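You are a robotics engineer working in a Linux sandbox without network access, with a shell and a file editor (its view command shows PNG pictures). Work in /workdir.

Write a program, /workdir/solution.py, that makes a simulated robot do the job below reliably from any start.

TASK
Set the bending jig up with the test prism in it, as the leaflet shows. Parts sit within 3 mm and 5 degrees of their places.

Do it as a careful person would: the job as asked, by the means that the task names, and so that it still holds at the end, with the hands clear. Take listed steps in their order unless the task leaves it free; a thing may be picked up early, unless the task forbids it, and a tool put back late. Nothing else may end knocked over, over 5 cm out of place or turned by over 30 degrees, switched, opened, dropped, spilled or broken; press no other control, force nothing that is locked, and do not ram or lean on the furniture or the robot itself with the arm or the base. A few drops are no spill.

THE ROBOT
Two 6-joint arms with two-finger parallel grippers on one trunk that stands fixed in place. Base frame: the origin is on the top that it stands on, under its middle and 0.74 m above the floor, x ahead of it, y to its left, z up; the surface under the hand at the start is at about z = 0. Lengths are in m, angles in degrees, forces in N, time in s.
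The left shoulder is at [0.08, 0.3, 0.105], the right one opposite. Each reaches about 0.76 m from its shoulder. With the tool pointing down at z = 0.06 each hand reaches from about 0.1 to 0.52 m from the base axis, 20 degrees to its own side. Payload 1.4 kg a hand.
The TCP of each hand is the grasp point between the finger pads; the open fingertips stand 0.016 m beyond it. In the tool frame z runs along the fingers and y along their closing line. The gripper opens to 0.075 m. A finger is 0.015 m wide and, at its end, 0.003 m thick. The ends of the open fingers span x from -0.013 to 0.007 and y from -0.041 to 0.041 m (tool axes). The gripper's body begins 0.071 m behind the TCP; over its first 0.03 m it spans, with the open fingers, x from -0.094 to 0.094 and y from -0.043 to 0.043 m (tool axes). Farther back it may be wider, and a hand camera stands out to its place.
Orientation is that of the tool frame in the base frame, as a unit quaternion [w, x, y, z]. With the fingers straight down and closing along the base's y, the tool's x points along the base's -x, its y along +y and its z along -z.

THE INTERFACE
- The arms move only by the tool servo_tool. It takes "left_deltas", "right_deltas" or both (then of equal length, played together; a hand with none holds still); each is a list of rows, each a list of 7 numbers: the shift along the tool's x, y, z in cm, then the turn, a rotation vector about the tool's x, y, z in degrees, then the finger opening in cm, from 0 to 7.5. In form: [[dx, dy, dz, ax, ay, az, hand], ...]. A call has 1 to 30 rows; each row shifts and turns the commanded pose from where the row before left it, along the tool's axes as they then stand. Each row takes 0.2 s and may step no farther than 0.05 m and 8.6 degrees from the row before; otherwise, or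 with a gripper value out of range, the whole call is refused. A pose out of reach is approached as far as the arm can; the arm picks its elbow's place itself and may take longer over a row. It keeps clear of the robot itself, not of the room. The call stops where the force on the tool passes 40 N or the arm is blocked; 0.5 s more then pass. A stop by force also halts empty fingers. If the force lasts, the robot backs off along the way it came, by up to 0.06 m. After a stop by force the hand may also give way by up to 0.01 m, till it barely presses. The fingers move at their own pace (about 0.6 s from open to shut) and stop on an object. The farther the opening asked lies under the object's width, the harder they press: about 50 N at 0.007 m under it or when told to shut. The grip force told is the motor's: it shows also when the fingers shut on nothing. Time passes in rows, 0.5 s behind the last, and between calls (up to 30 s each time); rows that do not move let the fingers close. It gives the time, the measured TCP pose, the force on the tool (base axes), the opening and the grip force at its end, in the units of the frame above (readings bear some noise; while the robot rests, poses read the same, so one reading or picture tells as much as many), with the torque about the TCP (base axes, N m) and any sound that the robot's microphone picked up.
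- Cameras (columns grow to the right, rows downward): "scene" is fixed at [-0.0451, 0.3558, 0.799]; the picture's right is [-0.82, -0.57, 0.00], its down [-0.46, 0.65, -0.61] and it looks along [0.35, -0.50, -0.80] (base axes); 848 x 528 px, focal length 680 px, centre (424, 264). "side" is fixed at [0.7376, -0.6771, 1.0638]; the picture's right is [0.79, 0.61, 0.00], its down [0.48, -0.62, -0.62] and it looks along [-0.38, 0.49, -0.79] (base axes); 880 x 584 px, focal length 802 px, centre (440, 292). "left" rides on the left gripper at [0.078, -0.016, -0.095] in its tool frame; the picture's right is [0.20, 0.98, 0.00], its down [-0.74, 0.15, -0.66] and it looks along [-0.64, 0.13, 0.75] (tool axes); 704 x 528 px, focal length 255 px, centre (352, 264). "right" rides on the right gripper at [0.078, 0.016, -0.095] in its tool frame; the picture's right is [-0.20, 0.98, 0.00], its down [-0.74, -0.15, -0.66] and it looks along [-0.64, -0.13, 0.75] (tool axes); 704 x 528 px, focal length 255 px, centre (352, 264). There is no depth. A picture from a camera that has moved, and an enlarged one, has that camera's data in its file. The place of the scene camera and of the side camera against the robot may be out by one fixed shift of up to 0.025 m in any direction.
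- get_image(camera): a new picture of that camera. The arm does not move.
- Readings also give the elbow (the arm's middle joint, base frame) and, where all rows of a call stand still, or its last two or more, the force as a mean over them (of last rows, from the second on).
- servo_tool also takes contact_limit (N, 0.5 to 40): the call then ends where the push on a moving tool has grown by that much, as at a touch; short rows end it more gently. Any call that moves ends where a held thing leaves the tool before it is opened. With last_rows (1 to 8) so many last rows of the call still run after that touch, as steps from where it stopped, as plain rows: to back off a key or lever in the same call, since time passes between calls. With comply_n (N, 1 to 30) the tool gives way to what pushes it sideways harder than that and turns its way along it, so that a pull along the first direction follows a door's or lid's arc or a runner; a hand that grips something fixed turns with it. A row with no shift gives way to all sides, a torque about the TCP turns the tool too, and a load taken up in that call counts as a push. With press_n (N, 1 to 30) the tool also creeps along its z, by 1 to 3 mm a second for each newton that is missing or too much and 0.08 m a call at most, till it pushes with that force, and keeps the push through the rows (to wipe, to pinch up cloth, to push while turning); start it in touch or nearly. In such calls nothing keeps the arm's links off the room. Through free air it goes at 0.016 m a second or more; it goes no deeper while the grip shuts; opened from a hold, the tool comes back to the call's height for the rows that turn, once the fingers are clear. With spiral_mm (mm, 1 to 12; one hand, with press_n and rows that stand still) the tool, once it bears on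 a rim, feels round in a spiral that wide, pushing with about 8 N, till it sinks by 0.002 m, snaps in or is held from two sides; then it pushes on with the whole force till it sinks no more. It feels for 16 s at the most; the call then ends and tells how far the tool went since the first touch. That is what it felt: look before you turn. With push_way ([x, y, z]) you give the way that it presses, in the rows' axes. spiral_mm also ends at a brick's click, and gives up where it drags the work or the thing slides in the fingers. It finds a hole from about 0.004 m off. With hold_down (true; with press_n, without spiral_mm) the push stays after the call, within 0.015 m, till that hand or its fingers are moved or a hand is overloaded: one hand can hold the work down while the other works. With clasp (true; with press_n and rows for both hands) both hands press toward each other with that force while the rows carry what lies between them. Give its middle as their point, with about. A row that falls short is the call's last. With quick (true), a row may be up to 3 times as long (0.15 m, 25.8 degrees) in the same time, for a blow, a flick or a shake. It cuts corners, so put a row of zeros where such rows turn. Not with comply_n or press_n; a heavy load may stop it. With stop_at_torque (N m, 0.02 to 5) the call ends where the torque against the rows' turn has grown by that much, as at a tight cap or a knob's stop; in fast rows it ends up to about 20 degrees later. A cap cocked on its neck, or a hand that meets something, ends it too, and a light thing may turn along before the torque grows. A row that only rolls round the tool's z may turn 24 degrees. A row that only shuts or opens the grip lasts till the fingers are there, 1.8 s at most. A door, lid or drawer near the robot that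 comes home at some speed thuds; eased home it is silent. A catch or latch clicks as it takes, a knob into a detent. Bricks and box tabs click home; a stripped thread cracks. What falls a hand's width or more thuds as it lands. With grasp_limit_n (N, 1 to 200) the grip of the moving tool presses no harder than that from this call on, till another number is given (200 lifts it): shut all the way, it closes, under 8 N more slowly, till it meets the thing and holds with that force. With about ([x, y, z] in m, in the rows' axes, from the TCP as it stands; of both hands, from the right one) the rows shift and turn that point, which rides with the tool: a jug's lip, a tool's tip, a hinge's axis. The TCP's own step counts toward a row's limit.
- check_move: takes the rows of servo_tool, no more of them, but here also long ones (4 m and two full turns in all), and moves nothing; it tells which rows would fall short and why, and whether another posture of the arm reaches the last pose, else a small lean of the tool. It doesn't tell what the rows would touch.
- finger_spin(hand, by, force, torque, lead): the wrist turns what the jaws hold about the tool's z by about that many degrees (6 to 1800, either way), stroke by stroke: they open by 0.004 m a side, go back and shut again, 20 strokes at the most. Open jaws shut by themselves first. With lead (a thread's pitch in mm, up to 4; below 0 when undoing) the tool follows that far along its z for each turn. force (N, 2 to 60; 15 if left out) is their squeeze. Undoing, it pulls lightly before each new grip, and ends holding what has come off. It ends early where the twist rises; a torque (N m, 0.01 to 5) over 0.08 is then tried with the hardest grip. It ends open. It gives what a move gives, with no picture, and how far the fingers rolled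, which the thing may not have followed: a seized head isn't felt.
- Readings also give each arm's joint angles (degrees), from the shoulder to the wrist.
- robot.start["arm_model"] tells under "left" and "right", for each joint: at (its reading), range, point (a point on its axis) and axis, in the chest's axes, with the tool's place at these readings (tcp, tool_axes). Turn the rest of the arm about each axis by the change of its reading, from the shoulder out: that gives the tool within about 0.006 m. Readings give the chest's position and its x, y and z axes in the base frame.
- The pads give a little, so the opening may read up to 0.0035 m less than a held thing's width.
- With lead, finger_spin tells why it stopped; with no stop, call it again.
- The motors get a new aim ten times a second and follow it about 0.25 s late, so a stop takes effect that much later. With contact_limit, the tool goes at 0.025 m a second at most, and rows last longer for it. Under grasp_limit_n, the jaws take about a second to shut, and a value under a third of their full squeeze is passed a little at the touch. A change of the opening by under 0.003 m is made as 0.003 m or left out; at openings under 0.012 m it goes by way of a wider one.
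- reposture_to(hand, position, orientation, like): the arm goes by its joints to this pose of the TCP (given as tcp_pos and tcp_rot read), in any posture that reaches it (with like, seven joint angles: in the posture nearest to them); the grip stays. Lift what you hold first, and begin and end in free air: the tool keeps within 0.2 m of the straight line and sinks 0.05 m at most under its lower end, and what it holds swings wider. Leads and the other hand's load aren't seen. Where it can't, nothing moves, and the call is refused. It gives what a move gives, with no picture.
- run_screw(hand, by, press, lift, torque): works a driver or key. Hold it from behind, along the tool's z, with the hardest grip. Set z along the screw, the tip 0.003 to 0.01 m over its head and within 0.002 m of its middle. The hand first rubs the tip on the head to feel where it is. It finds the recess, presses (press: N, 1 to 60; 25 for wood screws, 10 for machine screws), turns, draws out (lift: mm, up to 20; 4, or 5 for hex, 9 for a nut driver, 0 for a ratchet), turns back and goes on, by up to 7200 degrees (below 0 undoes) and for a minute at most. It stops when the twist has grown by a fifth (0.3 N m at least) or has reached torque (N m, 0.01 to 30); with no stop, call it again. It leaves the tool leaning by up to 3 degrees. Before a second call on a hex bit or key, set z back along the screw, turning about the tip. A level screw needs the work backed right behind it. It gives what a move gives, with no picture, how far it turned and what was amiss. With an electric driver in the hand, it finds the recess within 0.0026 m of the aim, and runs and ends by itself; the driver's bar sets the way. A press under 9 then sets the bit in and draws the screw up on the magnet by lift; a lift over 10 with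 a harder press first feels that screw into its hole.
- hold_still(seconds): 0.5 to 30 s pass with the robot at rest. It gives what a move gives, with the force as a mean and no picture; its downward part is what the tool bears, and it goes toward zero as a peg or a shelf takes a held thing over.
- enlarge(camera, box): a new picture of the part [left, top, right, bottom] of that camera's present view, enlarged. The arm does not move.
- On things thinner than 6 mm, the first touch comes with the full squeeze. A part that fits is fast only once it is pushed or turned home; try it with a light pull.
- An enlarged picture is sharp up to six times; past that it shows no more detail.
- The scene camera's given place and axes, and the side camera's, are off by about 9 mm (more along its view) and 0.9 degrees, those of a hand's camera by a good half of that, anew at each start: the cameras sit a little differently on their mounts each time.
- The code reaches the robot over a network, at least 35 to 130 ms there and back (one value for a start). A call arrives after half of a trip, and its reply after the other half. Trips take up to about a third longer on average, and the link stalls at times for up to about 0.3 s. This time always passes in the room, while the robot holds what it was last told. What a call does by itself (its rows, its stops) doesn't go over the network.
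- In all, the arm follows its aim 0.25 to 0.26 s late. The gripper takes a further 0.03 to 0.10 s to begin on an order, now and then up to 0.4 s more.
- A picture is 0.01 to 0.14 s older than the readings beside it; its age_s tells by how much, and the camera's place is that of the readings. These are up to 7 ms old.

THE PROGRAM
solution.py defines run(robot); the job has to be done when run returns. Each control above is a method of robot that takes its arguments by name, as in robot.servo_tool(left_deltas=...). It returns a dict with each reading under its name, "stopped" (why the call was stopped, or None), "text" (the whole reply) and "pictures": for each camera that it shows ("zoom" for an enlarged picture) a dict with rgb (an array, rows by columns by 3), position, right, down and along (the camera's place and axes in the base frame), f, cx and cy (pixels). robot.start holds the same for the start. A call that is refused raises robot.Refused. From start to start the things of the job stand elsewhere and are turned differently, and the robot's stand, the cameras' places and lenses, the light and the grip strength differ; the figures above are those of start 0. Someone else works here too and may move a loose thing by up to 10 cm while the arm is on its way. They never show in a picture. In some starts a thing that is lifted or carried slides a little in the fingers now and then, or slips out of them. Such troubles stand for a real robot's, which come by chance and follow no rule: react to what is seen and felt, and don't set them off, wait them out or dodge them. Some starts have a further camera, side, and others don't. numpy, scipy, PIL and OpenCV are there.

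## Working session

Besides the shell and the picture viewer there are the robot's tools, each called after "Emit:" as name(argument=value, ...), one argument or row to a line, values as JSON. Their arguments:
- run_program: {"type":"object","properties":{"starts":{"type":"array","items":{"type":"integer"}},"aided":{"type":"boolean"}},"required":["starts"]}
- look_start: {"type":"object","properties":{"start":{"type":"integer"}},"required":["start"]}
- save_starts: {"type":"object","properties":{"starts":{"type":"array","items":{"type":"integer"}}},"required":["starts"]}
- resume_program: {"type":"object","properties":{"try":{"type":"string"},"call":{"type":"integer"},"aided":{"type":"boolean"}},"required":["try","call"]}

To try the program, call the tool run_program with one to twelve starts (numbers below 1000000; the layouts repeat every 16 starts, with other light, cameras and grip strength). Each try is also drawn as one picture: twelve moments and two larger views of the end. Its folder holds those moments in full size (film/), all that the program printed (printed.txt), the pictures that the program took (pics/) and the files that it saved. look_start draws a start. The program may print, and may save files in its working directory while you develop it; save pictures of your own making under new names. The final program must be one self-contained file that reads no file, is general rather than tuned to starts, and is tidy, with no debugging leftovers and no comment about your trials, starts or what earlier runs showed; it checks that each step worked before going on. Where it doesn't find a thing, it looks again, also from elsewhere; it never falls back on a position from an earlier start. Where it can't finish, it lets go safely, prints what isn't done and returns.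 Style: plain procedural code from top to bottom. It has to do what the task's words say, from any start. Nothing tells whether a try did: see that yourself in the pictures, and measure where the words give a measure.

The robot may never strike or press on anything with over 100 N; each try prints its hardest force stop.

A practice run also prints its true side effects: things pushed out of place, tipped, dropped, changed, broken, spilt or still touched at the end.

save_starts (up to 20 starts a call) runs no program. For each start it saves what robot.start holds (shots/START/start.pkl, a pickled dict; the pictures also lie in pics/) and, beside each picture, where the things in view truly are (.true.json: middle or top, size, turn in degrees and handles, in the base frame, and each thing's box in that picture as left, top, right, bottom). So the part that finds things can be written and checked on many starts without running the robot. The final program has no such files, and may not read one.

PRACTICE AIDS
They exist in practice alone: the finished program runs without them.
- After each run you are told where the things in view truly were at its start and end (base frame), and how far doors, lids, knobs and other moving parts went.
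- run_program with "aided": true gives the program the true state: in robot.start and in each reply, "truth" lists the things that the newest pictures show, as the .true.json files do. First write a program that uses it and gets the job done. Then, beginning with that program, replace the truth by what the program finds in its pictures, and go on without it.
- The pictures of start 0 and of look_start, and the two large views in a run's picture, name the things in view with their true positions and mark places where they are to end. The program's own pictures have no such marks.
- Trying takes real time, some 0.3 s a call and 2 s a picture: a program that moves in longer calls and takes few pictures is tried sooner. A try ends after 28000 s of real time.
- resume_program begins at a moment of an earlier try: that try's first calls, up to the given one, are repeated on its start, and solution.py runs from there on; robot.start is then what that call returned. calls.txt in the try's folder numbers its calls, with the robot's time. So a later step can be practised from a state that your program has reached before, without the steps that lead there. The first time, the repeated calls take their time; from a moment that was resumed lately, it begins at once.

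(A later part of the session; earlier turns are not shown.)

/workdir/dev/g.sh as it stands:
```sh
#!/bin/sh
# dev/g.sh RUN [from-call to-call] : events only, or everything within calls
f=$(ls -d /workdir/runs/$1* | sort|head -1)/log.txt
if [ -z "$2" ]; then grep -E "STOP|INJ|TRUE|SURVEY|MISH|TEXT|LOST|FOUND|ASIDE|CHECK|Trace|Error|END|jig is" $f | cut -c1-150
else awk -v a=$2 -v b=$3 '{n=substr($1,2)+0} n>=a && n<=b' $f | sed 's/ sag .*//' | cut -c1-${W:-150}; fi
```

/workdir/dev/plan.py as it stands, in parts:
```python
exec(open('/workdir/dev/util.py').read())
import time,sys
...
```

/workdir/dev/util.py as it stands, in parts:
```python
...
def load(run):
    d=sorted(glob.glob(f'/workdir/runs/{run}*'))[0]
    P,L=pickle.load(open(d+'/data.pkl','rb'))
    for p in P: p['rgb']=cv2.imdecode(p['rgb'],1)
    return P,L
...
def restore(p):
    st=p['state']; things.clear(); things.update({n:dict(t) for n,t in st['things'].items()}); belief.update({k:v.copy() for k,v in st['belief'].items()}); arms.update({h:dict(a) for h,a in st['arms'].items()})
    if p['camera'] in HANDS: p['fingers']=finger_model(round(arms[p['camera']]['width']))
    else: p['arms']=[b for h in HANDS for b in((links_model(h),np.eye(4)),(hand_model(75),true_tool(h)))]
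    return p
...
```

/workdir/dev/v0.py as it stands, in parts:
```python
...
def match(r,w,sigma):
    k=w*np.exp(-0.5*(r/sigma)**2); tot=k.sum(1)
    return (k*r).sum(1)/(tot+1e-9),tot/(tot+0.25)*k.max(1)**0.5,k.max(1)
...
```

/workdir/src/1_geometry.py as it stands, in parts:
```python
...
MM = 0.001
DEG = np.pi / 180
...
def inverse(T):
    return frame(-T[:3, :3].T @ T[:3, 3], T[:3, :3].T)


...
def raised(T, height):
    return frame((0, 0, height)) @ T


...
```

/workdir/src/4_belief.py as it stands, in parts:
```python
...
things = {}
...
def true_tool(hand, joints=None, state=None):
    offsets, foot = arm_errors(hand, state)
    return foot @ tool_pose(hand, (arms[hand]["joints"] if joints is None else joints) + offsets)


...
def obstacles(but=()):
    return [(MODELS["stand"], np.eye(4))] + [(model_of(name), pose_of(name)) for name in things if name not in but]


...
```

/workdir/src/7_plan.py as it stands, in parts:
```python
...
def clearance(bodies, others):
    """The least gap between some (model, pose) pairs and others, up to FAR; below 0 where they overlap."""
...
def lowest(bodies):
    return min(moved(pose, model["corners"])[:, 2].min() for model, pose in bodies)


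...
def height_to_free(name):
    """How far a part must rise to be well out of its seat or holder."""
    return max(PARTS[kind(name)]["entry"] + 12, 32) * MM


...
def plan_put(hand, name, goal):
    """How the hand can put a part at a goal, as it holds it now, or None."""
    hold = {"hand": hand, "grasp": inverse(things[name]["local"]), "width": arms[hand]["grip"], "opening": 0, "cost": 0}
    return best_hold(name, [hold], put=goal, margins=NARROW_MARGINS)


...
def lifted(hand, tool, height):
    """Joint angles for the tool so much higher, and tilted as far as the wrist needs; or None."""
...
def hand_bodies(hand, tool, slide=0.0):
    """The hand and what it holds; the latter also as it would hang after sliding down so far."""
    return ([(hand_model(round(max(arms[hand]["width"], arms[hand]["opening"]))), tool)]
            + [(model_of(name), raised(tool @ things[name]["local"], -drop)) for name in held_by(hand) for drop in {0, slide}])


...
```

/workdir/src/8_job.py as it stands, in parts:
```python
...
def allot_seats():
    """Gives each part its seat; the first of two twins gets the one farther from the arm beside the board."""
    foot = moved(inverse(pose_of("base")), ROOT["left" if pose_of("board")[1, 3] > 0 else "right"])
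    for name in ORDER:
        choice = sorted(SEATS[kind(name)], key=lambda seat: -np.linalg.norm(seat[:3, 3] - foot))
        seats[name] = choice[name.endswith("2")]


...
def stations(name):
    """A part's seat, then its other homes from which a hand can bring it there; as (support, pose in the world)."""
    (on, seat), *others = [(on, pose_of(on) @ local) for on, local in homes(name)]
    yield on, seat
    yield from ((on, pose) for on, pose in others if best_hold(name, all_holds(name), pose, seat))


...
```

Emit:
run_program(
  starts=[100,101,102,103,104,105,106,107,108,109,110,111],
)

```text
start 100: the program ran to its end; ended at 774 s after 336 calls; force stops 0; side effects: none; picture: runs/019_start100/film.png
truly, at the start (base frame, m): bending jig base middle [0.49, 0.105, 0.026], turned -92.0 degrees; support roller middle [0.345, -0.3, 0.021], turned -80.0 degrees; guide column middle [0.297, -0.227, 0.063], turned -80.0 degrees; support roller middle [0.354, -0.354, 0.021], turned -80.0 degrees; guide column middle [0.366, -0.215, 0.063], turned -80.0 degrees; test prism middle [0.335, 0.127, 0.02], turned -103.0 degrees; crosshead middle [0.311, -0.048, 0.019], turned 159.0 degrees; pressure pad middle [0.299, 0.281, 0.011], turned 63.0 degrees; jig parts board middle [0.342, -0.28, 0.016], turned -80.0 degrees; leaflet middle [0.731, 0.001, 0.133], turned -88.0 degrees
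truly, at the end (base frame, m): bending jig base middle [0.49, 0.105, 0.026], turned -92.0 degrees; support roller middle [0.492, 0.156, 0.035], turned -92.0 degrees; guide column middle [0.433, 0.106, 0.073], turned -52.0 degrees; support roller middle [0.49, 0.055, 0.035], turned -92.0 degrees; guide column middle [0.549, 0.103, 0.073], turned -41.0 degrees; test prism middle [0.491, 0.105, 0.06], turned 88.0 degrees; crosshead middle [0.492, 0.104, 0.099], turned -91.0 degrees; pressure pad middle [0.492, 0.105, 0.122], turned 46.0 degrees
Trying again, as the fingers don't get to the roller 1.
Trying again, as the pad can't be lined up with its seat.
Trying again, as the pad is not where it should be.
The jig is set up.

start 101: the program ran to its end; ended at 453 s after 201 calls; force stops 0; side effects: none; picture: runs/019_start101/film.png
truly, at the start (base frame, m): bending jig base middle [0.245, -0.071, 0.026], turned 178.0 degrees; support roller middle [0.29, -0.402, 0.021], turned -76.0 degrees; guide column middle [0.237, -0.333, 0.063], turned -76.0 degrees; support roller middle [0.304, -0.456, 0.021], turned -76.0 degrees; guide column middle [0.305, -0.316, 0.063], turned -77.0 degrees; test prism middle [0.151, 0.121, 0.02], turned 117.0 degrees; crosshead middle [0.358, 0.154, 0.019], turned -115.0 degrees; pressure pad middle [0.435, 0.252, 0.011], turned 75.0 degrees; jig parts board middle [0.286, -0.383, 0.016], turned -76.0 degrees; leaflet middle [0.582, -0.169, 0.133], turned -78.0 degrees
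truly, at the end (base frame, m): bending jig base middle [0.245, -0.071, 0.026], turned 178.0 degrees; support roller middle [0.295, -0.072, 0.035], turned -2.0 degrees; guide column middle [0.244, -0.129, 0.073], turned -22.0 degrees; support roller middle [0.195, -0.069, 0.035], turned -2.0 degrees; guide column middle [0.248, -0.013, 0.073], turned -13.0 degrees; test prism middle [0.245, -0.072, 0.06], turned -2.0 degrees; crosshead middle [0.246, -0.072, 0.099], turned 178.0 degrees; pressure pad middle [0.247, -0.072, 0.122], turned 10.0 degrees; jig parts board middle [0.286, -0.383, 0.016], turned -76.0 degrees
Trying again, as the crosshead is not where it should be.
Trying again, as the crosshead has slid in the fingers.
The jig is set up.

start 102: the program ran to its end; ended at 497 s after 216 calls; force stops 0; side effects: none; picture: runs/019_start102/film.png
truly, at the start (base frame, m): bending jig base middle [0.406, -0.002, 0.026], turned 21.0 degrees; support roller middle [0.36, -0.279, 0.021], turned -80.0 degrees; guide column middle [0.311, -0.207, 0.063], turned -80.0 degrees; support roller middle [0.37, -0.333, 0.021], turned -80.0 degrees; guide column middle [0.38, -0.194, 0.063], turned -80.0 degrees; test prism middle [0.37, 0.363, 0.02], turned 4.0 degrees; crosshead middle [0.182, 0.049, 0.019], turned -30.0 degrees; pressure pad middle [0.49, 0.21, 0.011], turned -90.0 degrees; jig parts board middle [0.356, -0.26, 0.016], turned -80.0 degrees; leaflet middle [0.676, 0.064, 0.133], turned -92.0 degrees
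truly, at the end (base frame, m): bending jig base middle [0.406, -0.002, 0.026], turned 21.0 degrees; support roller middle [0.453, 0.017, 0.035], turned 21.0 degrees; guide column middle [0.428, -0.056, 0.073], turned -69.0 degrees; support roller middle [0.359, -0.019, 0.035], turned 21.0 degrees; guide column middle [0.386, 0.052, 0.073], turned -49.0 degrees; test prism middle [0.407, -0.003, 0.06], turned -159.0 degrees; crosshead middle [0.407, -0.002, 0.099], turned 21.0 degrees; pressure pad middle [0.408, -0.002, 0.122], turned -127.0 degrees
The jig is set up.

start 103: the program ran to its end; ended at 339 s after 175 calls; force stops 0; side effects: none; picture: runs/019_start103/film.png
truly, at the start (base frame, m): bending jig base middle [0.208, -0.014, 0.026], turned 36.0 degrees; support roller middle [0.384, -0.299, 0.021], turned -84.0 degrees; guide column middle [0.342, -0.223, 0.063], turned -84.0 degrees; support roller middle [0.389, -0.354, 0.021], turned -84.0 degrees; guide column middle [0.411, -0.216, 0.063], turned -84.0 degrees; test prism middle [0.229, 0.361, 0.02], turned -5.0 degrees; crosshead middle [0.398, 0.261, 0.019], turned -42.0 degrees; pressure pad middle [0.356, 0.146, 0.011], turned 89.0 degrees; jig parts board middle [0.382, -0.279, 0.016], turned -84.0 degrees; leaflet middle [0.624, -0.059, 0.133], turned -101.0 degrees
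truly, at the end (base frame, m): bending jig base middle [0.208, -0.014, 0.026], turned 36.0 degrees; support roller middle [0.249, 0.016, 0.035], turned 36.0 degrees; guide column middle [0.342, -0.223, 0.063], turned -84.0 degrees; support roller middle [0.39, -0.353, 0.021], turned -85.0 degrees; guide column middle [0.411, -0.216, 0.063], turned -84.0 degrees; test prism middle [0.229, 0.361, 0.02], turned -5.0 degrees; crosshead middle [0.398, 0.261, 0.019], turned -42.0 degrees; pressure pad middle [0.356, 0.146, 0.011], turned 89.0 degrees
Trying again, as there is no free way for the right arm.
Trying again, as there is no free way for the right arm.
Trying again, as there is no free way for the right arm.
Trying again, as there is no free way for the right arm.
Trying again, as there is no free way for the right arm.
Trying again, as there is no free way for the right arm.
Trying again, as there is no free way for the right arm.
Trying again, as there is no free way for the right arm.
Trying again, as there is no free way for the right arm.
Trying again, as there is no free way for the right arm.
Trying again, as there is no free way for the right arm.
Trying again, as there is no free way for the right arm.
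Trying again, as there is no free way for the right arm.
Trying again, as there is no free way for the right arm.
Trying again, as there is no free way for the right arm.
Not fitted: roller 2, prism, column 1, column 2, crosshead, pad.

start 104: the program ran to its end; ended at 685 s after 307 calls; force stops 0; side effects: none; picture: runs/019_start104/film.png
truly, at the start (base frame, m): bending jig base middle [0.45, 0.119, 0.026], turned -33.0 degrees; support roller middle [0.292, -0.227, 0.021], turned -117.0 degrees; guide column middle [0.298, -0.139, 0.063], turned -117.0 degrees; support roller middle [0.267, -0.275, 0.021], turned -117.0 degrees; guide column middle [0.36, -0.172, 0.063], turned -117.0 degrees; test prism middle [0.146, 0.152, 0.02], turned -88.0 degrees; crosshead middle [0.395, 0.298, 0.019], turned 90.0 degrees; pressure pad middle [0.577, 0.281, 0.011], turned 78.0 degrees; jig parts board middle [0.301, -0.209, 0.016], turned -117.0 degrees; leaflet middle [0.696, -0.001, 0.133], turned -89.0 degrees
truly, at the end (base frame, m): bending jig base middle [0.45, 0.119, 0.026], turned -33.0 degrees; support roller middle [0.492, 0.092, 0.035], turned -34.0 degrees; guide column middle [0.419, 0.072, 0.073], turned -103.0 degrees; support roller middle [0.409, 0.147, 0.035], turned -33.0 degrees; guide column middle [0.483, 0.168, 0.073], turned -87.0 degrees; test prism middle [0.45, 0.118, 0.06], turned -33.0 degrees; crosshead middle [0.451, 0.12, 0.099], turned 146.0 degrees; pressure pad middle [0.452, 0.12, 0.122], turned 58.0 degrees
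Trying again, as the roller 1 can't be lined up with its seat.
Trying again, as the roller 1 does not go home.
Trying again, as the column 1 has slid in the fingers.
The jig is set up.

start 105: the program ran to its end; ended at 474 s after 209 calls; force stops 0; side effects: none; picture: runs/019_start105/film.png
truly, at the start (base frame, m): bending jig base middle [0.325, -0.077, 0.026], turned -19.0 degrees; support roller middle [0.451, -0.417, 0.021], turned -83.0 degrees; guide column middle [0.407, -0.342, 0.063], turned -83.0 degrees; support roller middle [0.458, -0.471, 0.021], turned -83.0 degrees; guide column middle [0.476, -0.333, 0.063], turned -83.0 degrees; test prism middle [0.196, 0.155, 0.02], turned -7.0 degrees; crosshead middle [0.5, 0.16, 0.019], turned 27.0 degrees; pressure pad middle [0.314, 0.227, 0.011], turned 129.0 degrees; jig parts board middle [0.449, -0.397, 0.016], turned -83.0 degrees
truly, at the end (base frame, m): bending jig base middle [0.325, -0.077, 0.026], turned -19.0 degrees; support roller middle [0.372, -0.092, 0.035], turned -19.0 degrees; guide column middle [0.306, -0.132, 0.073], turned -38.0 degrees; support roller middle [0.277, -0.061, 0.035], turned -19.0 degrees; guide column middle [0.343, -0.022, 0.073], turned -38.0 degrees; test prism middle [0.326, -0.077, 0.06], turned -19.0 degrees; crosshead middle [0.325, -0.077, 0.099], turned -19.0 degrees; pressure pad middle [0.325, -0.077, 0.122], turned 62.0 degrees
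The jig is set up.

start 106: the program ran to its end; ended at 525 s after 243 calls; force stops 0; side effects: none; picture: runs/019_start106/film.png
truly, at the start (base frame, m): bending jig base middle [0.398, -0.096, 0.026], turned 4.0 degrees; support roller middle [0.465, -0.376, 0.021], turned -65.0 degrees; guide column middle [0.4, -0.319, 0.063], turned -68.0 degrees; support roller middle [0.488, -0.426, 0.021], turned -65.0 degrees; guide column middle [0.463, -0.289, 0.063], turned -65.0 degrees; test prism middle [0.234, 0.153, 0.02], turned -141.0 degrees; crosshead middle [0.432, 0.108, 0.019], turned -88.0 degrees; pressure pad middle [0.569, 0.319, 0.011], turned 170.0 degrees; jig parts board middle [0.457, -0.358, 0.016], turned -65.0 degrees; leaflet middle [0.73, -0.08, 0.133], turned -90.0 degrees
truly, at the end (base frame, m): bending jig base middle [0.398, -0.096, 0.026], turned 4.0 degrees; support roller middle [0.447, -0.092, 0.035], turned 4.0 degrees; guide column middle [0.403, -0.153, 0.073], turned -39.0 degrees; support roller middle [0.348, -0.099, 0.035], turned 4.0 degrees; guide column middle [0.394, -0.038, 0.073], turned -25.0 degrees; test prism middle [0.397, -0.095, 0.06], turned -176.0 degrees; crosshead middle [0.398, -0.095, 0.099], turned 4.0 degrees; pressure pad middle [0.399, -0.095, 0.122], turned 107.0 degrees
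Trying again, as the pad does not go home.
The jig is set up.

start 107: the program ran to its end; ended at 474 s after 213 calls; force stops 0; side effects: none; picture: runs/019_start107/film.png
truly, at the start (base frame, m): bending jig base middle [0.256, 0.097, 0.026], turned 124.0 degrees; support roller middle [0.333, -0.238, 0.021], turned -114.0 degrees; guide column middle [0.334, -0.15, 0.063], turned -114.0 degrees; support roller middle [0.31, -0.288, 0.021], turned -114.0 degrees; guide column middle [0.398, -0.179, 0.063], turned -114.0 degrees; test prism middle [0.317, 0.41, 0.02], turned 109.0 degrees; crosshead middle [0.498, 0.473, 0.019], turned -136.0 degrees; pressure pad middle [0.451, 0.351, 0.011], turned 108.0 degrees; jig parts board middle [0.341, -0.219, 0.016], turned -114.0 degrees; leaflet middle [0.724, 0.005, 0.133], turned -91.0 degrees
truly, at the end (base frame, m): bending jig base middle [0.256, 0.097, 0.026], turned 124.0 degrees; support roller middle [0.228, 0.139, 0.035], turned -56.0 degrees; guide column middle [0.209, 0.066, 0.073], turned -66.0 degrees; support roller middle [0.283, 0.056, 0.035], turned -57.0 degrees; guide column middle [0.305, 0.13, 0.073], turned -67.0 degrees; test prism middle [0.256, 0.098, 0.06], turned -56.0 degrees; crosshead middle [0.258, 0.098, 0.099], turned -57.0 degrees; pressure pad middle [0.258, 0.099, 0.122], turned 66.0 degrees
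The jig is set up.

start 108: the program ran to its end; ended at 499 s after 214 calls; force stops 0; side effects: none; picture: runs/019_start108/film.png
truly, at the start (base frame, m): bending jig base middle [0.277, -0.011, 0.026], turned 178.0 degrees; support roller middle [0.485, -0.192, 0.021], turned -87.0 degrees; guide column middle [0.447, -0.114, 0.063], turned -87.0 degrees; support roller middle [0.488, -0.247, 0.021], turned -87.0 degrees; guide column middle [0.517, -0.111, 0.063], turned -87.0 degrees; test prism middle [0.207, 0.24, 0.02], turned 141.0 degrees; crosshead middle [0.416, 0.203, 0.019], turned -25.0 degrees; pressure pad middle [0.219, 0.132, 0.011], turned 162.0 degrees; jig parts board middle [0.485, -0.172, 0.016], turned -87.0 degrees; leaflet middle [0.698, 0.061, 0.133], turned -83.0 degrees
truly, at the end (base frame, m): bending jig base middle [0.277, -0.011, 0.026], turned 178.0 degrees; support roller middle [0.327, -0.012, 0.035], turned -2.0 degrees; guide column middle [0.276, -0.069, 0.073], turned -72.0 degrees; support roller middle [0.227, -0.009, 0.035], turned -2.0 degrees; guide column middle [0.279, 0.047, 0.073], turned -51.0 degrees; test prism middle [0.278, -0.011, 0.06], turned 178.0 degrees; crosshead middle [0.278, -0.01, 0.099], turned 178.0 degrees; pressure pad middle [0.277, -0.01, 0.122], turned 146.0 degrees
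The jig is set up.

start 109: the program ran to its end; ended at 453 s after 196 calls; force stops 0; side effects: none; picture: runs/019_start109/film.png
truly, at the start (base frame, m): bending jig base middle [0.215, 0.036, 0.026], turned -19.0 degrees; support roller middle [0.265, -0.259, 0.021], turned -105.0 degrees; guide column middle [0.252, -0.173, 0.063], turned -105.0 degrees; support roller middle [0.251, -0.312, 0.021], turned -105.0 degrees; guide column middle [0.32, -0.191, 0.063], turned -105.0 degrees; test prism middle [0.426, 0.283, 0.02], turned -179.0 degrees; crosshead middle [0.386, 0.051, 0.019], turned 167.0 degrees; pressure pad middle [0.462, 0.095, 0.011], turned 167.0 degrees; jig parts board middle [0.27, -0.24, 0.016], turned -105.0 degrees; leaflet middle [0.662, 0.115, 0.133], turned -79.0 degrees
truly, at the end (base frame, m): bending jig base middle [0.215, 0.036, 0.026], turned -19.0 degrees; support roller middle [0.262, 0.019, 0.035], turned -20.0 degrees; guide column middle [0.195, -0.019, 0.073], turned -69.0 degrees; support roller middle [0.167, 0.053, 0.035], turned -19.0 degrees; guide column middle [0.234, 0.09, 0.073], turned -59.0 degrees; test prism middle [0.215, 0.036, 0.06], turned 161.0 degrees; crosshead middle [0.214, 0.036, 0.099], turned 161.0 degrees; pressure pad middle [0.214, 0.036, 0.122], turned 133.0 degrees; jig parts board middle [0.27, -0.24, 0.016], turned -105.0 degrees
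The jig is set up.

start 110: the program ran to its end; ended at 554 s after 231 calls; force stops 0; side effects: none; picture: runs/019_start110/film.png
truly, at the start (base frame, m): bending jig base middle [0.357, 0.037, 0.026], turned -130.0 degrees; support roller middle [0.35, -0.299, 0.021], turned -75.0 degrees; guide column middle [0.296, -0.231, 0.063], turned -75.0 degrees; support roller middle [0.364, -0.352, 0.021], turned -75.0 degrees; guide column middle [0.364, -0.213, 0.063], turned -75.0 degrees; test prism middle [0.349, 0.329, 0.02], turned 109.0 degrees; crosshead middle [0.536, 0.075, 0.019], turned -179.0 degrees; pressure pad middle [0.555, 0.282, 0.011], turned 122.0 degrees; jig parts board middle [0.345, -0.28, 0.016], turned -75.0 degrees; leaflet middle [0.711, 0.083, 0.133], turned -86.0 degrees
truly, at the end (base frame, m): bending jig base middle [0.357, 0.037, 0.026], turned -130.0 degrees; support roller middle [0.389, 0.076, 0.035], turned -130.0 degrees; guide column middle [0.313, 0.074, 0.073], turned -41.0 degrees; support roller middle [0.325, -0.001, 0.035], turned -131.0 degrees; guide column middle [0.402, 0.0, 0.073], turned -52.0 degrees; test prism middle [0.358, 0.036, 0.06], turned 50.0 degrees; crosshead middle [0.358, 0.037, 0.099], turned -130.0 degrees; pressure pad middle [0.358, 0.037, 0.122], turned 85.0 degrees
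Trying again, as the right arm was stopped: stopped in row 7 (right hand): the held thing left the tool; the commanded pose is now the measured one.
Trying again, as the right arm was stopped: stopped in row 3 (right hand): the held thing left the tool; the commanded pose is now the measured one.
Trying again, as the crosshead is not where it should be.
The jig is set up.

start 111: the program ran to its end; ended at 472 s after 207 calls; force stops 0; side effects: none; picture: runs/019_start111/film.png
truly, at the start (base frame, m): bending jig base middle [0.252, 0.073, 0.026], turned 136.0 degrees; support roller middle [0.319, -0.216, 0.021], turned -105.0 degrees; guide column middle [0.306, -0.13, 0.063], turned -105.0 degrees; support roller middle [0.306, -0.269, 0.021], turned -105.0 degrees; guide column middle [0.373, -0.147, 0.063], turned -105.0 degrees; test prism middle [0.436, 0.133, 0.02], turned 101.0 degrees; crosshead middle [0.448, 0.294, 0.019], turned -113.0 degrees; pressure pad middle [0.363, 0.468, 0.011], turned -11.0 degrees; jig parts board middle [0.324, -0.196, 0.016], turned -105.0 degrees; leaflet middle [0.695, 0.182, 0.133], turned -81.0 degrees
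truly, at the end (base frame, m): bending jig base middle [0.252, 0.073, 0.026], turned 136.0 degrees; support roller middle [0.216, 0.109, 0.035], turned -44.0 degrees; guide column middle [0.212, 0.032, 0.073], turned -74.0 degrees; support roller middle [0.289, 0.039, 0.035], turned -44.0 degrees; guide column middle [0.292, 0.115, 0.073], turned -64.0 degrees; test prism middle [0.252, 0.074, 0.06], turned 136.0 degrees; crosshead middle [0.253, 0.074, 0.099], turned 136.0 degrees; pressure pad middle [0.253, 0.074, 0.122], turned -96.0 degrees
Trying again, as the left arm was stopped: stopped in row 5 (left hand): the held thing left the tool; the commanded pose is now the measured one.
The jig is set up.
```

```bash
cd /workdir; cp -r src dev/src_019; grep -vE "fit #|cand #" runs/019_start103/log.txt | sed 's/ sag .*//' | awk '{n=substr($1,2)+0} n>=50' | cut -c1-140 | head -70
```

```text
[50 134s]   swing r z=70 err [-1.2 -1.  -1.6] 0.4 F [-1. -4. -0.] w=8.6
[51 136s]   swing r z=70 err [-0.3  0.9  0.9] 0.2 F [0. 0. 1.] w=8.6
[52 136s]   SEAT roller 1 [ 0.9 -0.7 24.5] [ 0.1 -0.2 -0.1]
[53 138s]   shift r z=64 err [-0.6  0.7  2.2] 0.2 F [ 1. -1.  2.] w=8.6
[54 140s]   shift r z=58 err [-0.4  0.9  2.2] 0.3 F [0. 0. 2.] w=8.6
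[55 141s]   shift r z=52 err [-0.9  0.1  0.2] 0.4 F [0. 0. 1.] w=8.6
[56 142s]   shift r z=45 err [-0.9  0.2  2.7] 0.2 F [1. 2. 2.] w=8.6
[57 142s]   SEAT roller 1 [ 0.5 -0.5  0.6] [ 0.4 -0.5 -0.3]
[58 145s]   fingers right 22 21.6 0.0
[59 147s]   shift r z=70 err [ 0.5  2.2 -1. ] 0.2 F [-2. -6. -3.] w=21.6
[60 147s] CHECK roller 1 [ 0.3 -0.4  0.2] 0.7
[60 147s] PLAN roller 2 ('right', 0.12, [-7, 29, 90, 66, 1, -17], [72, 10, 111, 63, 0, -60], [-1.0, 0.0, 12.0], 24)
[62 158s]   swing r z=69 err [-0.8  0.6  2.6] 0.5 F [ 0. -0.  2.] w=24.6
[64 161s]   swing r z=59 err [-0.5  0.2  0.1] 0.4 F [-0. -1.  2.] w=24.6
[65 162s]   shift r z=34 err [0.1 0.1 0.5] 0.4 F [ 1. -1.  2.] w=24.6
[67 164s]   fingers right 0 8.6 53.8
[68 166s]   shift r z=66 err [ 0.8 -0.4 -5.1] 0.6 F [ 0. -1. -3.] w=8.6
[69 166s] PLAN roller 2 ('right', 0.11, [71, 9, 111, 62, -1, -60], [-1.0, 0.0, 12.0], 0)
[69 166s] MISHAP there is no free way for the right arm
[69 166s] PLAN roller 2 ('right', 0.11, [71, 9, 111, 62, -1, -60], [-1.0, 0.0, 12.0], 0)
[69 166s] MISHAP there is no free way for the right arm
[69 166s] PLAN roller 2 ('right', 0.11, [71, 9, 111, 62, -1, -60], [-1.0, 0.0, 12.0], 0)
[69 166s] MISHAP there is no free way for the right arm
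[69 166s] PLAN roller 2 ('right', 0.01, [-7, 28, 91, 64, 1, -17], [-1.0, 0.0, 12.0], 0)
[70 171s]   swing r z=65 err [ 0.3 -0.3  1.8] 0.2 F [-0. -1.  1.] w=8.6
[71 171s]   SEAT roller 2 [-0.1  0.3 34.4] [ 0.1 -0.   0.1]
[72 174s]   swing r z=56 err [-1.4 -0.3  1.7] 0.4 F [ 0. -0.  1.] w=8.6
[73 176s]   swing r z=56 err [-0.  -0.3 -0.6] 0.2 F [ 0. -1.  1.] w=8.6
[74 176s]   SEAT roller 2 [ 0.4 -0.2 22.2] [-0.2 -0.1  0.1]
[75 179s]   shift r z=46 err [ 0.4 -0.1  1.3] 0.2 F [ 0. -1.  2.] w=8.6
[76 180s]   shift r z=38 err [-0.   0.1  0.8] 0.2 F [-0. -0.  2.] w=8.6
[77 182s]   shift r z=31 err [0.3 0.2 3.4] 0.1 F [ 2. -0.  4.] w=8.6
[78 182s]   SEAT roller 2 [-0.2 -0.   0.9] [-0.  -0.1  0.1]
[79 184s]   fingers right 22 21.6 0.1
[80 186s]   shift r z=56 err [ 1.  -0.1 -2.5] 0.3 F [-1. -0. -3.] w=21.6
[81 186s] PLAN roller 2 ('right', 0.12, [-7, 29, 90, 65, 1, -17], [72, 10, 111, 62, 0, -60], [-1.0, 0.0, 12.0], 24)
[82 190s]   swing r z=69 err [-1.9  0.8  1. ] 0.4 F [-6. -1. -0.] w=24.6
[84 193s]   swing r z=59 err [0.3 0.1 2.5] 0.4 F [ 0. -1.  1.] w=24.6
[85 195s]   shift r z=32 err [0.6 0.2 1.2] 0.2 F [-3.  0.  2.] w=24.6
[87 196s]   fingers right 0 8.6 54.0
[88 198s]   shift r z=63 err [ 0.4  0.1 -3.8] 0.1 F [-0. -1. -3.] w=8.6
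[89 198s] PLAN roller 2 ('right', 0.11, [71, 10, 111, 61, -1, -60], [-1.0, -0.0, 10.0], 0)
[89 198s] MISHAP there is no free way for the right arm
[89 198s] PLAN roller 2 ('right', 0.11, [71, 10, 111, 61, -1, -60], [-1.0, -0.0, 10.0], 0)
[89 198s] MISHAP there is no free way for the right arm
[89 198s] PLAN roller 2 ('right', 0.11, [71, 10, 111, 61, -1, -60], [-1.0, -0.0, 10.0], 0)
[89 198s] MISHAP there is no free way for the right arm
[89 198s] PLAN roller 2 ('right', 0.01, [-7, 29, 91, 64, 1, -17], [-1.0, -0.0, 10.0], 0)
[90 203s]   swing r z=63 err [-0.2 -0.   2. ] 0.3 F [-0.  0.  1.] w=8.6
[91 203s]   SEAT roller 2 [ 0.7 -0.4 34.6] [0.2 0.  0.2]
[92 206s]   swing r z=54 err [ 0.  -0.5  1.5] 0.2 F [-0.  1.  1.] w=8.6
[93 206s]   SEAT roller 2 [-0.3 -0.3 24.8] [-0.5  0.3  0.1]
[94 209s]   shift r z=45 err [ 0.3 -0.4  1. ] 0.2 F [1. 0. 2.] w=8.6
[95 210s]   shift r z=37 err [ 0.6 -0.5  1.8] 0.2 F [ 0. -0.  1.] w=8.6
[96 212s]   shift r z=29 err [ 0.9 -0.5  2.8] 0.2 F [-0. -0.  4.] w=8.6
[97 213s]   shift r z=27 err [ 0.6 -0.5  4.9] 0.2 F [ 1. -0.  4.] w=8.6
[98 214s]   shift r z=25 err [ 0.3 -0.2  6.6] 0.3 F [ 3. -1.  7.] w=8.6
[99 215s]   shift r z=23 err [-0.1 -0.1  8.3] 0.5 F [ 5. -1.  8.] w=8.6
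[100 215s]   SEAT roller 2 [-0.5  0.6  1.1] [-0.3 -0.  -0.2]
[101 217s]   fingers right 22 21.6 0.0
[102 219s]   shift r z=53 err [ 0.7 -0.3 -2.9] 0.3 F [ 1.  0. -2.] w=21.6
[103 219s] PLAN roller 2 ('right', 0.12, [-7, 29, 90, 65, 1, -17], [72, 10, 111, 62, 0, -60], [-1.0, 0.0, 12.0], 24)
[104 224s]   swing r z=69 err [-1.2  0.3  3.5] 0.2 F [-0. -0.  2.] w=24.6
[106 227s]   swing r z=59 err [ 1.  -0.1  0.4] 0.3 F [-1. -0.  3.] w=24.6
[107 228s]   shift r z=34 err [-0.1  0.1 -0.1] 0.3 F [ 0. -1.  2.] w=24.6
[109 230s]   fingers right 0 8.6 54.0
[110 232s]   shift r z=66 err [ 1.9 -0.  -3.4] 0.3 F [-0. -2. -3.] w=8.6
[111 232s] PLAN roller 2 ('right', 0.11, [71, 10, 111, 62, 0, -60], [-2.0, 0.0, 11.0], 0)
[111 232s] MISHAP there is no free way for the right arm
[111 232s] PLAN roller 2 ('right', 0.11, [71, 10, 111, 62, 0, -60], [-2.0, 0.0, 11.0], 0)
```

View /workdir/runs/019_start103/film.png

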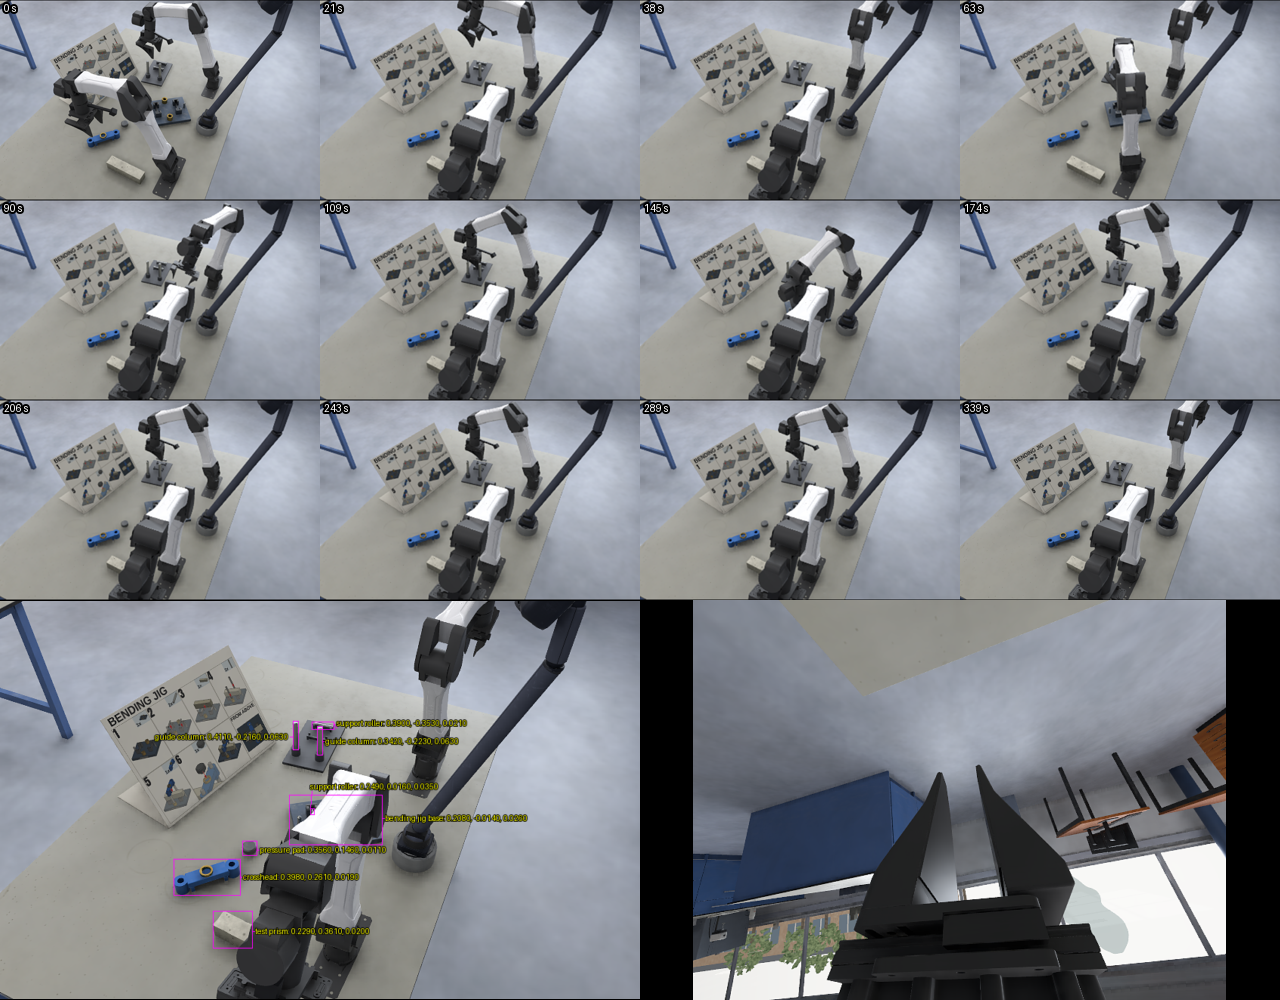

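```bash
cd /workdir; cat > /tmp/d.py <<'EOF'
exec(open('/workdir/dev/util.py').read())
P,_=load('019_start103'); p=[p for p in P if p['state']['call']==69][0]; restore(p); allot_seats()
name='roller 2'; hand='right'
on,pose=next(stations(name)); plan=plan_put(hand,name,pose)
goal=raised(plan['put']@inverse(things[name]['local']),height_to_free(name))
names=['stand']+[n for n in things if n!=name]; others=obstacles([name])
def rep(j):
    b=hand_bodies(hand,true_tool(hand,j)); return {n:round(clearance(b,[o])/MM) for n,o in zip(names,others) if clearance(b,[o])<20*MM}, round(lowest(b)/MM)
tops=[]
for tool in (true_tool(hand),goal):
    print('end',tool[:3,3]/MM); tops.append([])
    for h in (0,15,35,60,90,120,160,200):
        t=lifted(hand,tool,h*MM)
        if t is None: print(h,None); continue
        print(h,(t/DEG).round(),rep(t)); tops[-1].append(t)
for k in (3,4,5,6,7):
    a,b=tops[0][k],tops[1][k]
    print(k,[rep(a+s*(b-a))[0] for s in np.linspace(0,1,12)])
EOF
python3 /tmp/d.py
```

```text
end [ 387.87 -351.47   60.93]
0 [ -7.  28.  85.  71.   1. -17.] ({}, 43)
15 [ -7.  27.  83.  74.   1. -17.] ({}, 58)
35 [ -7.  27.  78.  78.   1. -17.] ({}, 78)
60 [ -7.  27.  72.  84.   1. -17.] ({}, 103)
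90 [ -7.  22.  73.  84.   1. -17.] ({}, 130)
120 [ -7.  17.  72.  83.   1. -17.] ({}, 157)
160 [ -7.  14.  67.  85.   1. -17.] ({}, 194)
200 [ -6.   9.  65.  83.   2. -17.] ({}, 231)
end [164.5  -43.35  80.18]
0 [ 72.   8. 105.  70.  -0. -60.] ({'stand': 10, 'base': 14}, 62)
15 [ 71.   8. 102.  73.  -0. -60.] ({'stand': 10}, 77)
35 [ 71.   7.  98.  78.  -0. -60.] ({'stand': 10}, 97)
60 [ 71.   7.  92.  83.  -0. -60.] ({'stand': 10}, 122)
90 [ 71.   3.  90.  84.   0. -60.] ({'stand': 5}, 150)
120 [ 71.  -1.  88.  84.   1. -60.] ({'stand': 5}, 179)
160 [ 72.  -7.  85.  84.   1. -60.] ({'stand': 7}, 217)
200 [ 72. -11.  81.  82.   2. -59.] ({'stand': 10}, 256)
3 [{}, {}, {}, {'column 1': 8, 'column 2': 13}, {'column 2': -4}, {}, {}, {}, {}, {}, {}, {'stand': 10}]
4 [{}, {}, {}, {}, {}, {}, {}, {}, {}, {}, {}, {'stand': 5}]
5 [{}, {}, {}, {}, {}, {}, {}, {}, {}, {}, {}, {'stand': 5}]
6 [{}, {}, {}, {}, {}, {}, {}, {}, {}, {}, {}, {'stand': 7}]
7 [{}, {}, {}, {}, {}, {}, {}, {}, {}, {}, {}, {'stand': 10}]
```

```bash
cd /workdir; for s in 100 101 104 106 110 111; do echo "== $s"; dev/g.sh 019_start$s | grep -v CHECK; done; grep -h CHECK runs/019*/log.txt | awk '{$1="";$2="";print}' | sort | awk '{print}' | grep -v xh | python3 -c "
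import sys,re,numpy as np,collections
D=collections.defaultdict(list)
for l in sys.stdin:
    m=re.match(r'\s*CHECK (\w+).*\[(.*)\] (\S+)',l); D[m[1]].append([np.linalg.norm([float(x) for x in m[2].split()]),float(m[3])])
for k,v in D.items(): v=np.array(v); print(k,len(v),np.sort(v[:,0])[-4:].round(1),np.sort(v[:,1])[-3:])"
```

```text
== 100
[33 94s] SURVEY {'leaflet': [777, 2], 'base': [530, 110], 'prism': [363, 121], 'board': [390, -284], 'crosshead': [350, -35], 'pad': [338, 302]}
[84 207s] MISHAP the fingers don't get to the roller 1
[295 684s] MISHAP the pad can't be lined up with its seat
[296 686s] ASIDE pad [395.  90.   0.]
[309 710s] LOST pad [394.  89.  11.]
[309 710s] MISHAP the pad is not where it should be
[311 710s] FOUND pad table [394.  31.   0.] z [0. 0. 1.] # 91
[336 774s] END real 828 cpu 110
== 101
[30 98s] SURVEY {'crosshead': [354, 149], 'pad': [433, 248], 'leaflet': [578, -170], 'base': [240, -72], 'board': [282, -385], 'prism': [146, 120]}
[145 331s] LOST crosshead [355. 149.  20.]
[145 331s] MISHAP the crosshead is not where it should be
[147 331s] FOUND crosshead table [298. 131.   0.] z [0. 0. 1.] # 52
[163 372s] MISHAP the crosshead has slid in the fingers
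[201 453s] END real 559 cpu 77
== 104
[34 94s] SURVEY {'base': [449, 121], 'crosshead': [393, 299], 'pad': [576, 284], 'leaflet': [697, 2], 'board': [304, -208], 'prism': [143, 151]}
[70 175s] MISHAP the roller 1 can't be lined up with its seat
[79 188s] MISHAP the roller 1 does not go home
[136 303s] ASIDE prism [260. 135.  20.]
[186 401s] MISHAP the column 1 has slid in the fingers
[236 513s] ASIDE crosshead [350. 270.   0.]
[307 685s] END real 768 cpu 96
== 106
[31 92s] SURVEY {'crosshead': [428, 98], 'pad': [569, 309], 'base': [394, -102], 'board': [450, -364], 'prism': [233, 149], 'leaflet': [727, -88]}
[210 449s] MISHAP the pad does not go home
[243 525s] END real 624 cpu 76
== 110
[29 92s] SURVEY {'leaflet': [715, 82], 'prism': [353, 330], 'pad': [560, 282], 'board': [349, -280], 'base': [361, 38], 'crosshead': [540, 75]}
[57 148s] STOPPED stopped in row 7 (right hand): the held thing left the tool; the commanded pose is now the measured one
[57 148s] MISHAP the right arm was stopped: stopped in row 7 (right hand): the held thing left the tool; the commanded pose is now the measured one
[57 148s] LOST roller 2 [ 370. -353.   51.]
[59 150s] FOUND roller 2 board [ 369. -352.   21.] z [-0.97 -0.25 -0.02] # 24
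[147 343s] STOPPED stopped in row 3 (right hand): the held thing left the tool; the commanded pose is now the measured one
[147 343s] MISHAP the right arm was stopped: stopped in row 3 (right hand): the held thing left the tool; the commanded pose is now the measured one
[147 343s] LOST column 2 [ 302. -229.  121.]
[151 356s] FOUND column 2 board [ 299. -230.   64.] z [0.01 0.01 1.  ] # 52
[177 428s] LOST crosshead [541.  75.  20.]
[177 428s] MISHAP the crosshead is not where it should be
[183 450s] FOUND crosshead table [538. 136.   0.] z [0. 0. 1.] # 64
[231 554s] END real 641 cpu 107
== 111
[29 91s] SURVEY {'leaflet': [690, 185], 'crosshead': [442, 299], 'prism': [428, 137], 'pad': [359, 475], 'board': [319, -191], 'base': [246, 80]}
[85 208s] STOPPED stopped in row 5 (left hand): the held thing left the tool; the commanded pose is now the measured one
[85 208s] MISHAP the left arm was stopped: stopped in row 5 (left hand): the held thing left the tool; the commanded pose is now the measured one
[85 208s] LOST prism [425. 138.  79.]
[87 210s] FOUND prism table [412. 131.  20.] z [0. 0. 1.] # 32
[207 472s] END real 537 cpu 69
column 22 [0.8 0.8 1.  1. ] [0.7 0.8 0.8]
crosshead 11 [1.3 1.5 1.8 2.5] [0.3 0.4 0.5]
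pad 11 [1.2 1.2 1.3 1.4] [0.7 0.8 1. ]
prism 11 [1.5 1.7 1.9 1.9] [0.6 0.6 0.8]
roller 30 [0.8 0.9 1.  1.2] [0.9 1.  2. ]
```

```bash
cd /workdir; W=135 dev/g.sh 019_start100 0 33 | grep -v swing | head -90
```

```text
[2 3s]   fit #1 left f581 fingers s=0.89 sh=0.92 chi=1 [ 1.3  0.5 -0.8] [-0.2  0.2 -0.1]
[3 3s]   cand #2 left leaflet [(0.47, [784, -45, 0]), (0.41, [793, -126, 0]), (0.33, [880, -314, 0])]
[4 3s]   cand #3 left leaflet [(0.65, [784, -37, 0]), (0.41, [801, -62, 0]), (0.4, [809, -62, 0])]
[4 3s]   fit #3 left f255 leaflet s=0.80 sh=0.31 chi=1 [-18.7 -13.5   5.9] [-0.  -0.9 -2.7]
[4 3s]   fit #3 left f255 leaflet s=0.81 sh=0.30 chi=1 [-21.1 -14.    6.3] [-0.5 -1.  -2.8]
[4 3s]   cand #2 left base [(0.8, [506, 105, 0]), (0.8, [506, 109, 0]), (0.27, [516, 119, 0])]
[4 3s]   fit #2 left f255 base s=0.58 sh=0.97 chi=5 [ 3.   0.1 -0.9] [-0.7 -1.2  4.7]
[4 3s]   fit #2 left f255 base s=0.80 sh=0.96 chi=7 [3.8 1.  3.8] [-4.5 -1.7  4.8]
[4 3s]   cand #2 left board [(0.23, [492, 105, 0]), (0.22, [502, 147, 0]), (0.2, [492, 105, 0])]
[4 3s]   cand #2 left crosshead [(0.37, [556, 453, 0]), (0.16, [502, 203, 0]), (0.0, [583, 464, 0])]
[5 3s]   cand #4 left crosshead [(0.23, [581, 462, 0]), (0.21, [531, 474, 0]), (0.15, [558, 451, 0])]
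[5 3s]   cand #2 left prism [(0.63, [360, 103, 20]), (0.59, [368, 103, 20]), (0.45, [306, 157, 20])]
[6 3s]   cand #5 left prism [(0.58, [366, 105, 20]), (0.58, [362, 105, 20]), (0.14, [385, 109, 20])]
[6 3s]   fit #5 left f449 prism s=0.64 sh=0.36 chi=0 [ 3.3 -0.5  0. ] [-0.  -0.1 -1.8]
[6 3s]   fit #5 left f449 prism s=0.76 sh=0.36 chi=2 [ 5.2  0.6 -1.7] [ 1.6 -1.8 -2.2]
[6 3s]   cand #2 left pad [(0.54, [459, 419, 0]), (0.21, [436, 174, 0]), (0.15, [295, 210, 0])]
[7 3s]   cand #6 left pad [(0.46, [461, 420, 0])]
[11 22s]   fit #7 right f584 fingers s=0.90 sh=0.93 chi=1 [-1.   3.8 -0.4] [ 0.  -0.1  0.2]
[12 22s]   fit #8 right f255 leaflet s=0.23 sh=0.43 chi=0 [ 7.6 -3.9  4. ] [ 0.3  0.1 -1. ]
[12 22s]   cand #8 right leaflet [(0.53, [730, -14, 0])]
[12 22s]   fit #8 right f255 leaflet s=0.63 sh=0.38 chi=8 [ 18.8 -38.  -37.6] [-4.   4.1 -6.5]
[12 22s]   fit #8 right f255 base s=0.33 sh=0.40 chi=0 [ 1.8 -3.   1.7] [ 0.3  0.3 -1. ]
[12 22s]   cand #8 right base [(0.61, [520, 94, 0]), (0.23, [525, 74, 0])]
[12 22s]   fit #8 right f255 base s=0.70 sh=0.38 chi=13 [ 4.2 -9.6  0. ] [ -3.3   4.6 -12.1]
[12 22s]   cand #8 right board [(0.62, [360, -260, 0]), (0.35, [365, -255, 0]), (0.33, [345, -251, 0])]
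[13 22s]   cand #9 right board [(0.63, [362, -258, 0]), (0.34, [367, -258, 0]), (0.3, [344, -249, 0])]
[13 22s]   fit #9 right f255 board s=0.62 sh=0.61 chi=1 [ 0.7  0.9 -3.2] [ 0.4  0.3 -0.1]
[13 22s]   fit #9 right f255 board s=0.63 sh=0.61 chi=1 [ 0.9  0.8 -3.5] [ 1.1  0.6 -0. ]
[13 22s]   cand #8 right crosshead [(0.11, [398, -278, 0]), (0.1, [371, -174, 0]), (0.1, [398, -259, 0])]
[13 22s]   cand #8 right pad [(0.46, [598, -411, 0]), (0.26, [410, -338, 0]), (0.2, [398, -164, 0])]
[14 22s]   cand #10 right pad [(0.0, [608, -416, 0])]
[17 34s]   fit #11 scene f725 leaflet s=0.24 sh=1.00 chi=0 [-1.2 -2.2 -4.6] [-0.2  0.1 -0.4]
[17 34s]   cand #11 scene leaflet [(0.76, [724, -4, 0])]
[17 34s]   fit #11 scene f725 leaflet s=0.77 sh=0.94 chi=6 [-18.3 -42.6 -22.6] [-2.7  0.4 -1.8]
[17 34s]   fit #11 scene f725 base s=0.39 sh=1.00 chi=2 [-7.5  2.6  0.6] [-0.1 -0.1  1.3]
[17 34s]   cand #11 scene base [(0.76, [534, 97, 0])]
[17 34s]   fit #11 scene f725 base s=0.76 sh=1.00 chi=23 [-25.1  -4.2  -3.4] [-1.9 -0.3  5.4]
[17 34s]   fit #11 scene f725 board s=0.22 sh=1.00 chi=2 [ 2.   4.6 -0.7] [-0.2  0.1  0.6]
[17 34s]   cand #11 scene board [(0.69, [394, -288, 0]), (0.34, [379, -293, 0])]
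[17 34s]   fit #11 scene f725 board s=0.67 sh=1.00 chi=28 [19.2 17.7 -0.8] [ 0.5 -1.   2.3]
[17 34s]   cand #11 scene crosshead [(0.76, [352, -12, 0]), (0.3, [313, -120, 0]), (0.27, [364, -24, 0])]
[17 34s]   fit #11 scene f725 crosshead s=0.76 sh=0.97 chi=0 [-1.   2.   0.1] [-0.2  0.  -0.8]
[17 34s]   fit #11 scene f725 crosshead s=0.76 sh=0.97 chi=0 [-1.2  2.   0.4] [-1.   0.1 -0.8]
[17 34s]   cand #11 scene pad [(0.87, [357, 320, 0]), (0.55, [126, 201, 0]), (0.53, [233, 192, 0])]
[18 34s]   cand #12 scene pad [(0.83, [359, 324, 0])]
[18 34s]   fit #12 scene f3613 pad s=0.82 sh=1.00 chi=0 [-1.5 -1.5  1.2] [0.2 0.2 4.6]
[18 34s]   fit #12 scene f3613 pad s=0.83 sh=1.00 chi=0 [-1.5 -1.4  1.2] [ 0.6  0.3 10. ]
[19 34s]   fit #13 side f802 base s=0.21 sh=0.81 chi=1 [ 0.7 -1.9  2.7] [0.2 0.1 0.6]
[19 34s]   cand #13 side base [(0.75, [508, 101, 0])]
[19 34s]   fit #13 side f802 base s=0.76 sh=0.92 chi=10 [-16.1  45.6 -17.8] [-0.1 -0.6  1.4]
[19 34s]   fit #13 side f802 board s=0.41 sh=1.00 chi=14 [ 1.2  7.6 -3.3] [-0.2  0.5  1. ]
[19 34s]   cand #13 side board [(0.75, [380, -268, 0])]
[19 34s]   fit #13 side f802 board s=0.75 sh=1.00 chi=22 [18.3 10.8 -0.7] [-0.1 -0.1  1.8]
[22 50s]   fit #14 left f255 base s=0.33 sh=0.97 chi=3 [0.3 5.9 0.9] [0.6 1.4 0.4]
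[22 50s]   cand #14 left base [(0.79, [520, 112, 0]), (0.24, [515, 97, 0])]
[22 50s]   fit #14 left f255 base s=0.79 sh=0.96 chi=17 [ 2.8 20.9  5.5] [-1.3  2.   4.4]
[22 50s]   fit #14 left f255 leaflet s=0.72 sh=0.86 chi=4 [ 3.7 -2.1 -0.8] [-0.2 -0.4 -0. ]
[22 50s]   fit #14 left f255 leaflet s=0.77 sh=0.87 chi=1 [ 3.8 -1.1 -1.9] [ 1.  -0.6 -0.2]
[24 58s]   fit #15 left f255 base s=0.79 sh=0.97 chi=17 [-0.9  5.7  4.3] [-0.9 -0.4 -0.2]
[24 58s]   cand #15 left base [(0.79, [530, 112, 0])]
[24 58s]   fit #15 left f255 base s=0.79 sh=0.97 chi=3 [-0.9  5.5  4.2] [-1.2 -0.4 -0.2]
[24 58s]   fit #15 left f255 leaflet s=0.61 sh=0.81 chi=1 [-0.1  0.2 -0.6] [-0.  -0.   0.4]
[24 58s]   cand #15 left leaflet [(0.71, [779, 12, 0])]
[24 58s]   fit #15 left f255 leaflet s=0.61 sh=0.82 chi=2 [-2.6  1.1 -1.5] [0.4 0.9 1.8]
[29 80s]   fit #16 right f255 base s=0.20 sh=1.00 chi=0 [ 2.9 -0.6  0.5] [-0.2  0.   0.1]
[29 80s]   cand #16 right base [(0.71, [508, 124, 0])]
[29 80s]   fit #16 right f255 base s=0.71 sh=0.99 chi=9 [10.1 24.9 -0.9] [ 1.4 -1.4 -1. ]
[29 80s]   fit #16 right f255 leaflet s=0.58 sh=0.75 chi=3 [ 0.2 -0.2 -1.8] [-0.3  0.1  0. ]
[29 80s]   cand #16 right leaflet [(0.79, [771, 12, 0])]
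[29 80s]   fit #16 right f255 leaflet s=0.72 sh=0.71 chi=5 [-5.8 -2.6  0.2] [ 2.5  0.  -0.3]
[31 87s]   fit #17 right f255 base s=0.69 sh=0.98 chi=16 [-1.9 -2.5  8.5] [ 2.2 -1.1 -0.2]
[31 87s]   cand #17 right base [(0.7, [539, 115, 0])]
[31 87s]   fit #17 right f255 base s=0.70 sh=0.98 chi=3 [-1.9 -2.5  8.6] [ 2.5 -1.  -0.2]
[31 87s]   fit #17 right f255 leaflet s=0.37 sh=0.37 chi=1 [ 0.4 -0.4  1. ] [ 0.2  0.1 -0.1]
[31 87s]   cand #17 right leaflet [(0.47, [779, 3, 0])]
[31 87s]   fit #17 right f255 leaflet s=0.74 sh=0.35 chi=2 [ 1.8 -3.9 -1.1] [1.5 0.2 0.3]
[33 94s]   fit #18 right f255 board s=0.39 sh=1.00 chi=2 [-4.1 -5.8  0.4] [-0.7  0.9 -0.5]
[33 94s]   cand #18 right board [(0.7, [381, -265, 0])]
[33 94s]   fit #18 right f255 board s=0.70 sh=1.00 chi=7 [-19.5  -5.6   0.8] [-0.7  1.9 -0.3]
[33 94s]   fit #18 right f255 leaflet s=0.72 sh=0.48 chi=3 [-0.9 -2.4 -1.1] [ 0.  -0.2  0.4]
[33 94s]   fit #18 right f255 leaflet s=0.73 sh=0.48 chi=1 [-0.8 -2.9 -1. ] [ 0.2 -0.3  0.5]
[33 94s] SURVEY {'leaflet': [777, 2], 'base': [530, 110], 'prism': [363, 121], 'board': [390, -284], 'crosshead': [350, -35], 'pad': [3
[33 94s] PLAN roller 1 None
[33 94s] PLAN roller 1 ('right', 2.06, [-2, -12, 145, 8, -6, -7], [47, 52, 53, 46, 30, 43], [3.0, 0.0, 7.0], 24)
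```

Emit:
save_starts(
  starts=[100],
)

```text
shots/100: start.pkl, pics/000_scene.true.json, pics/000_right.true.json, pics/000_left.true.json, pics/000_side.true.json
```

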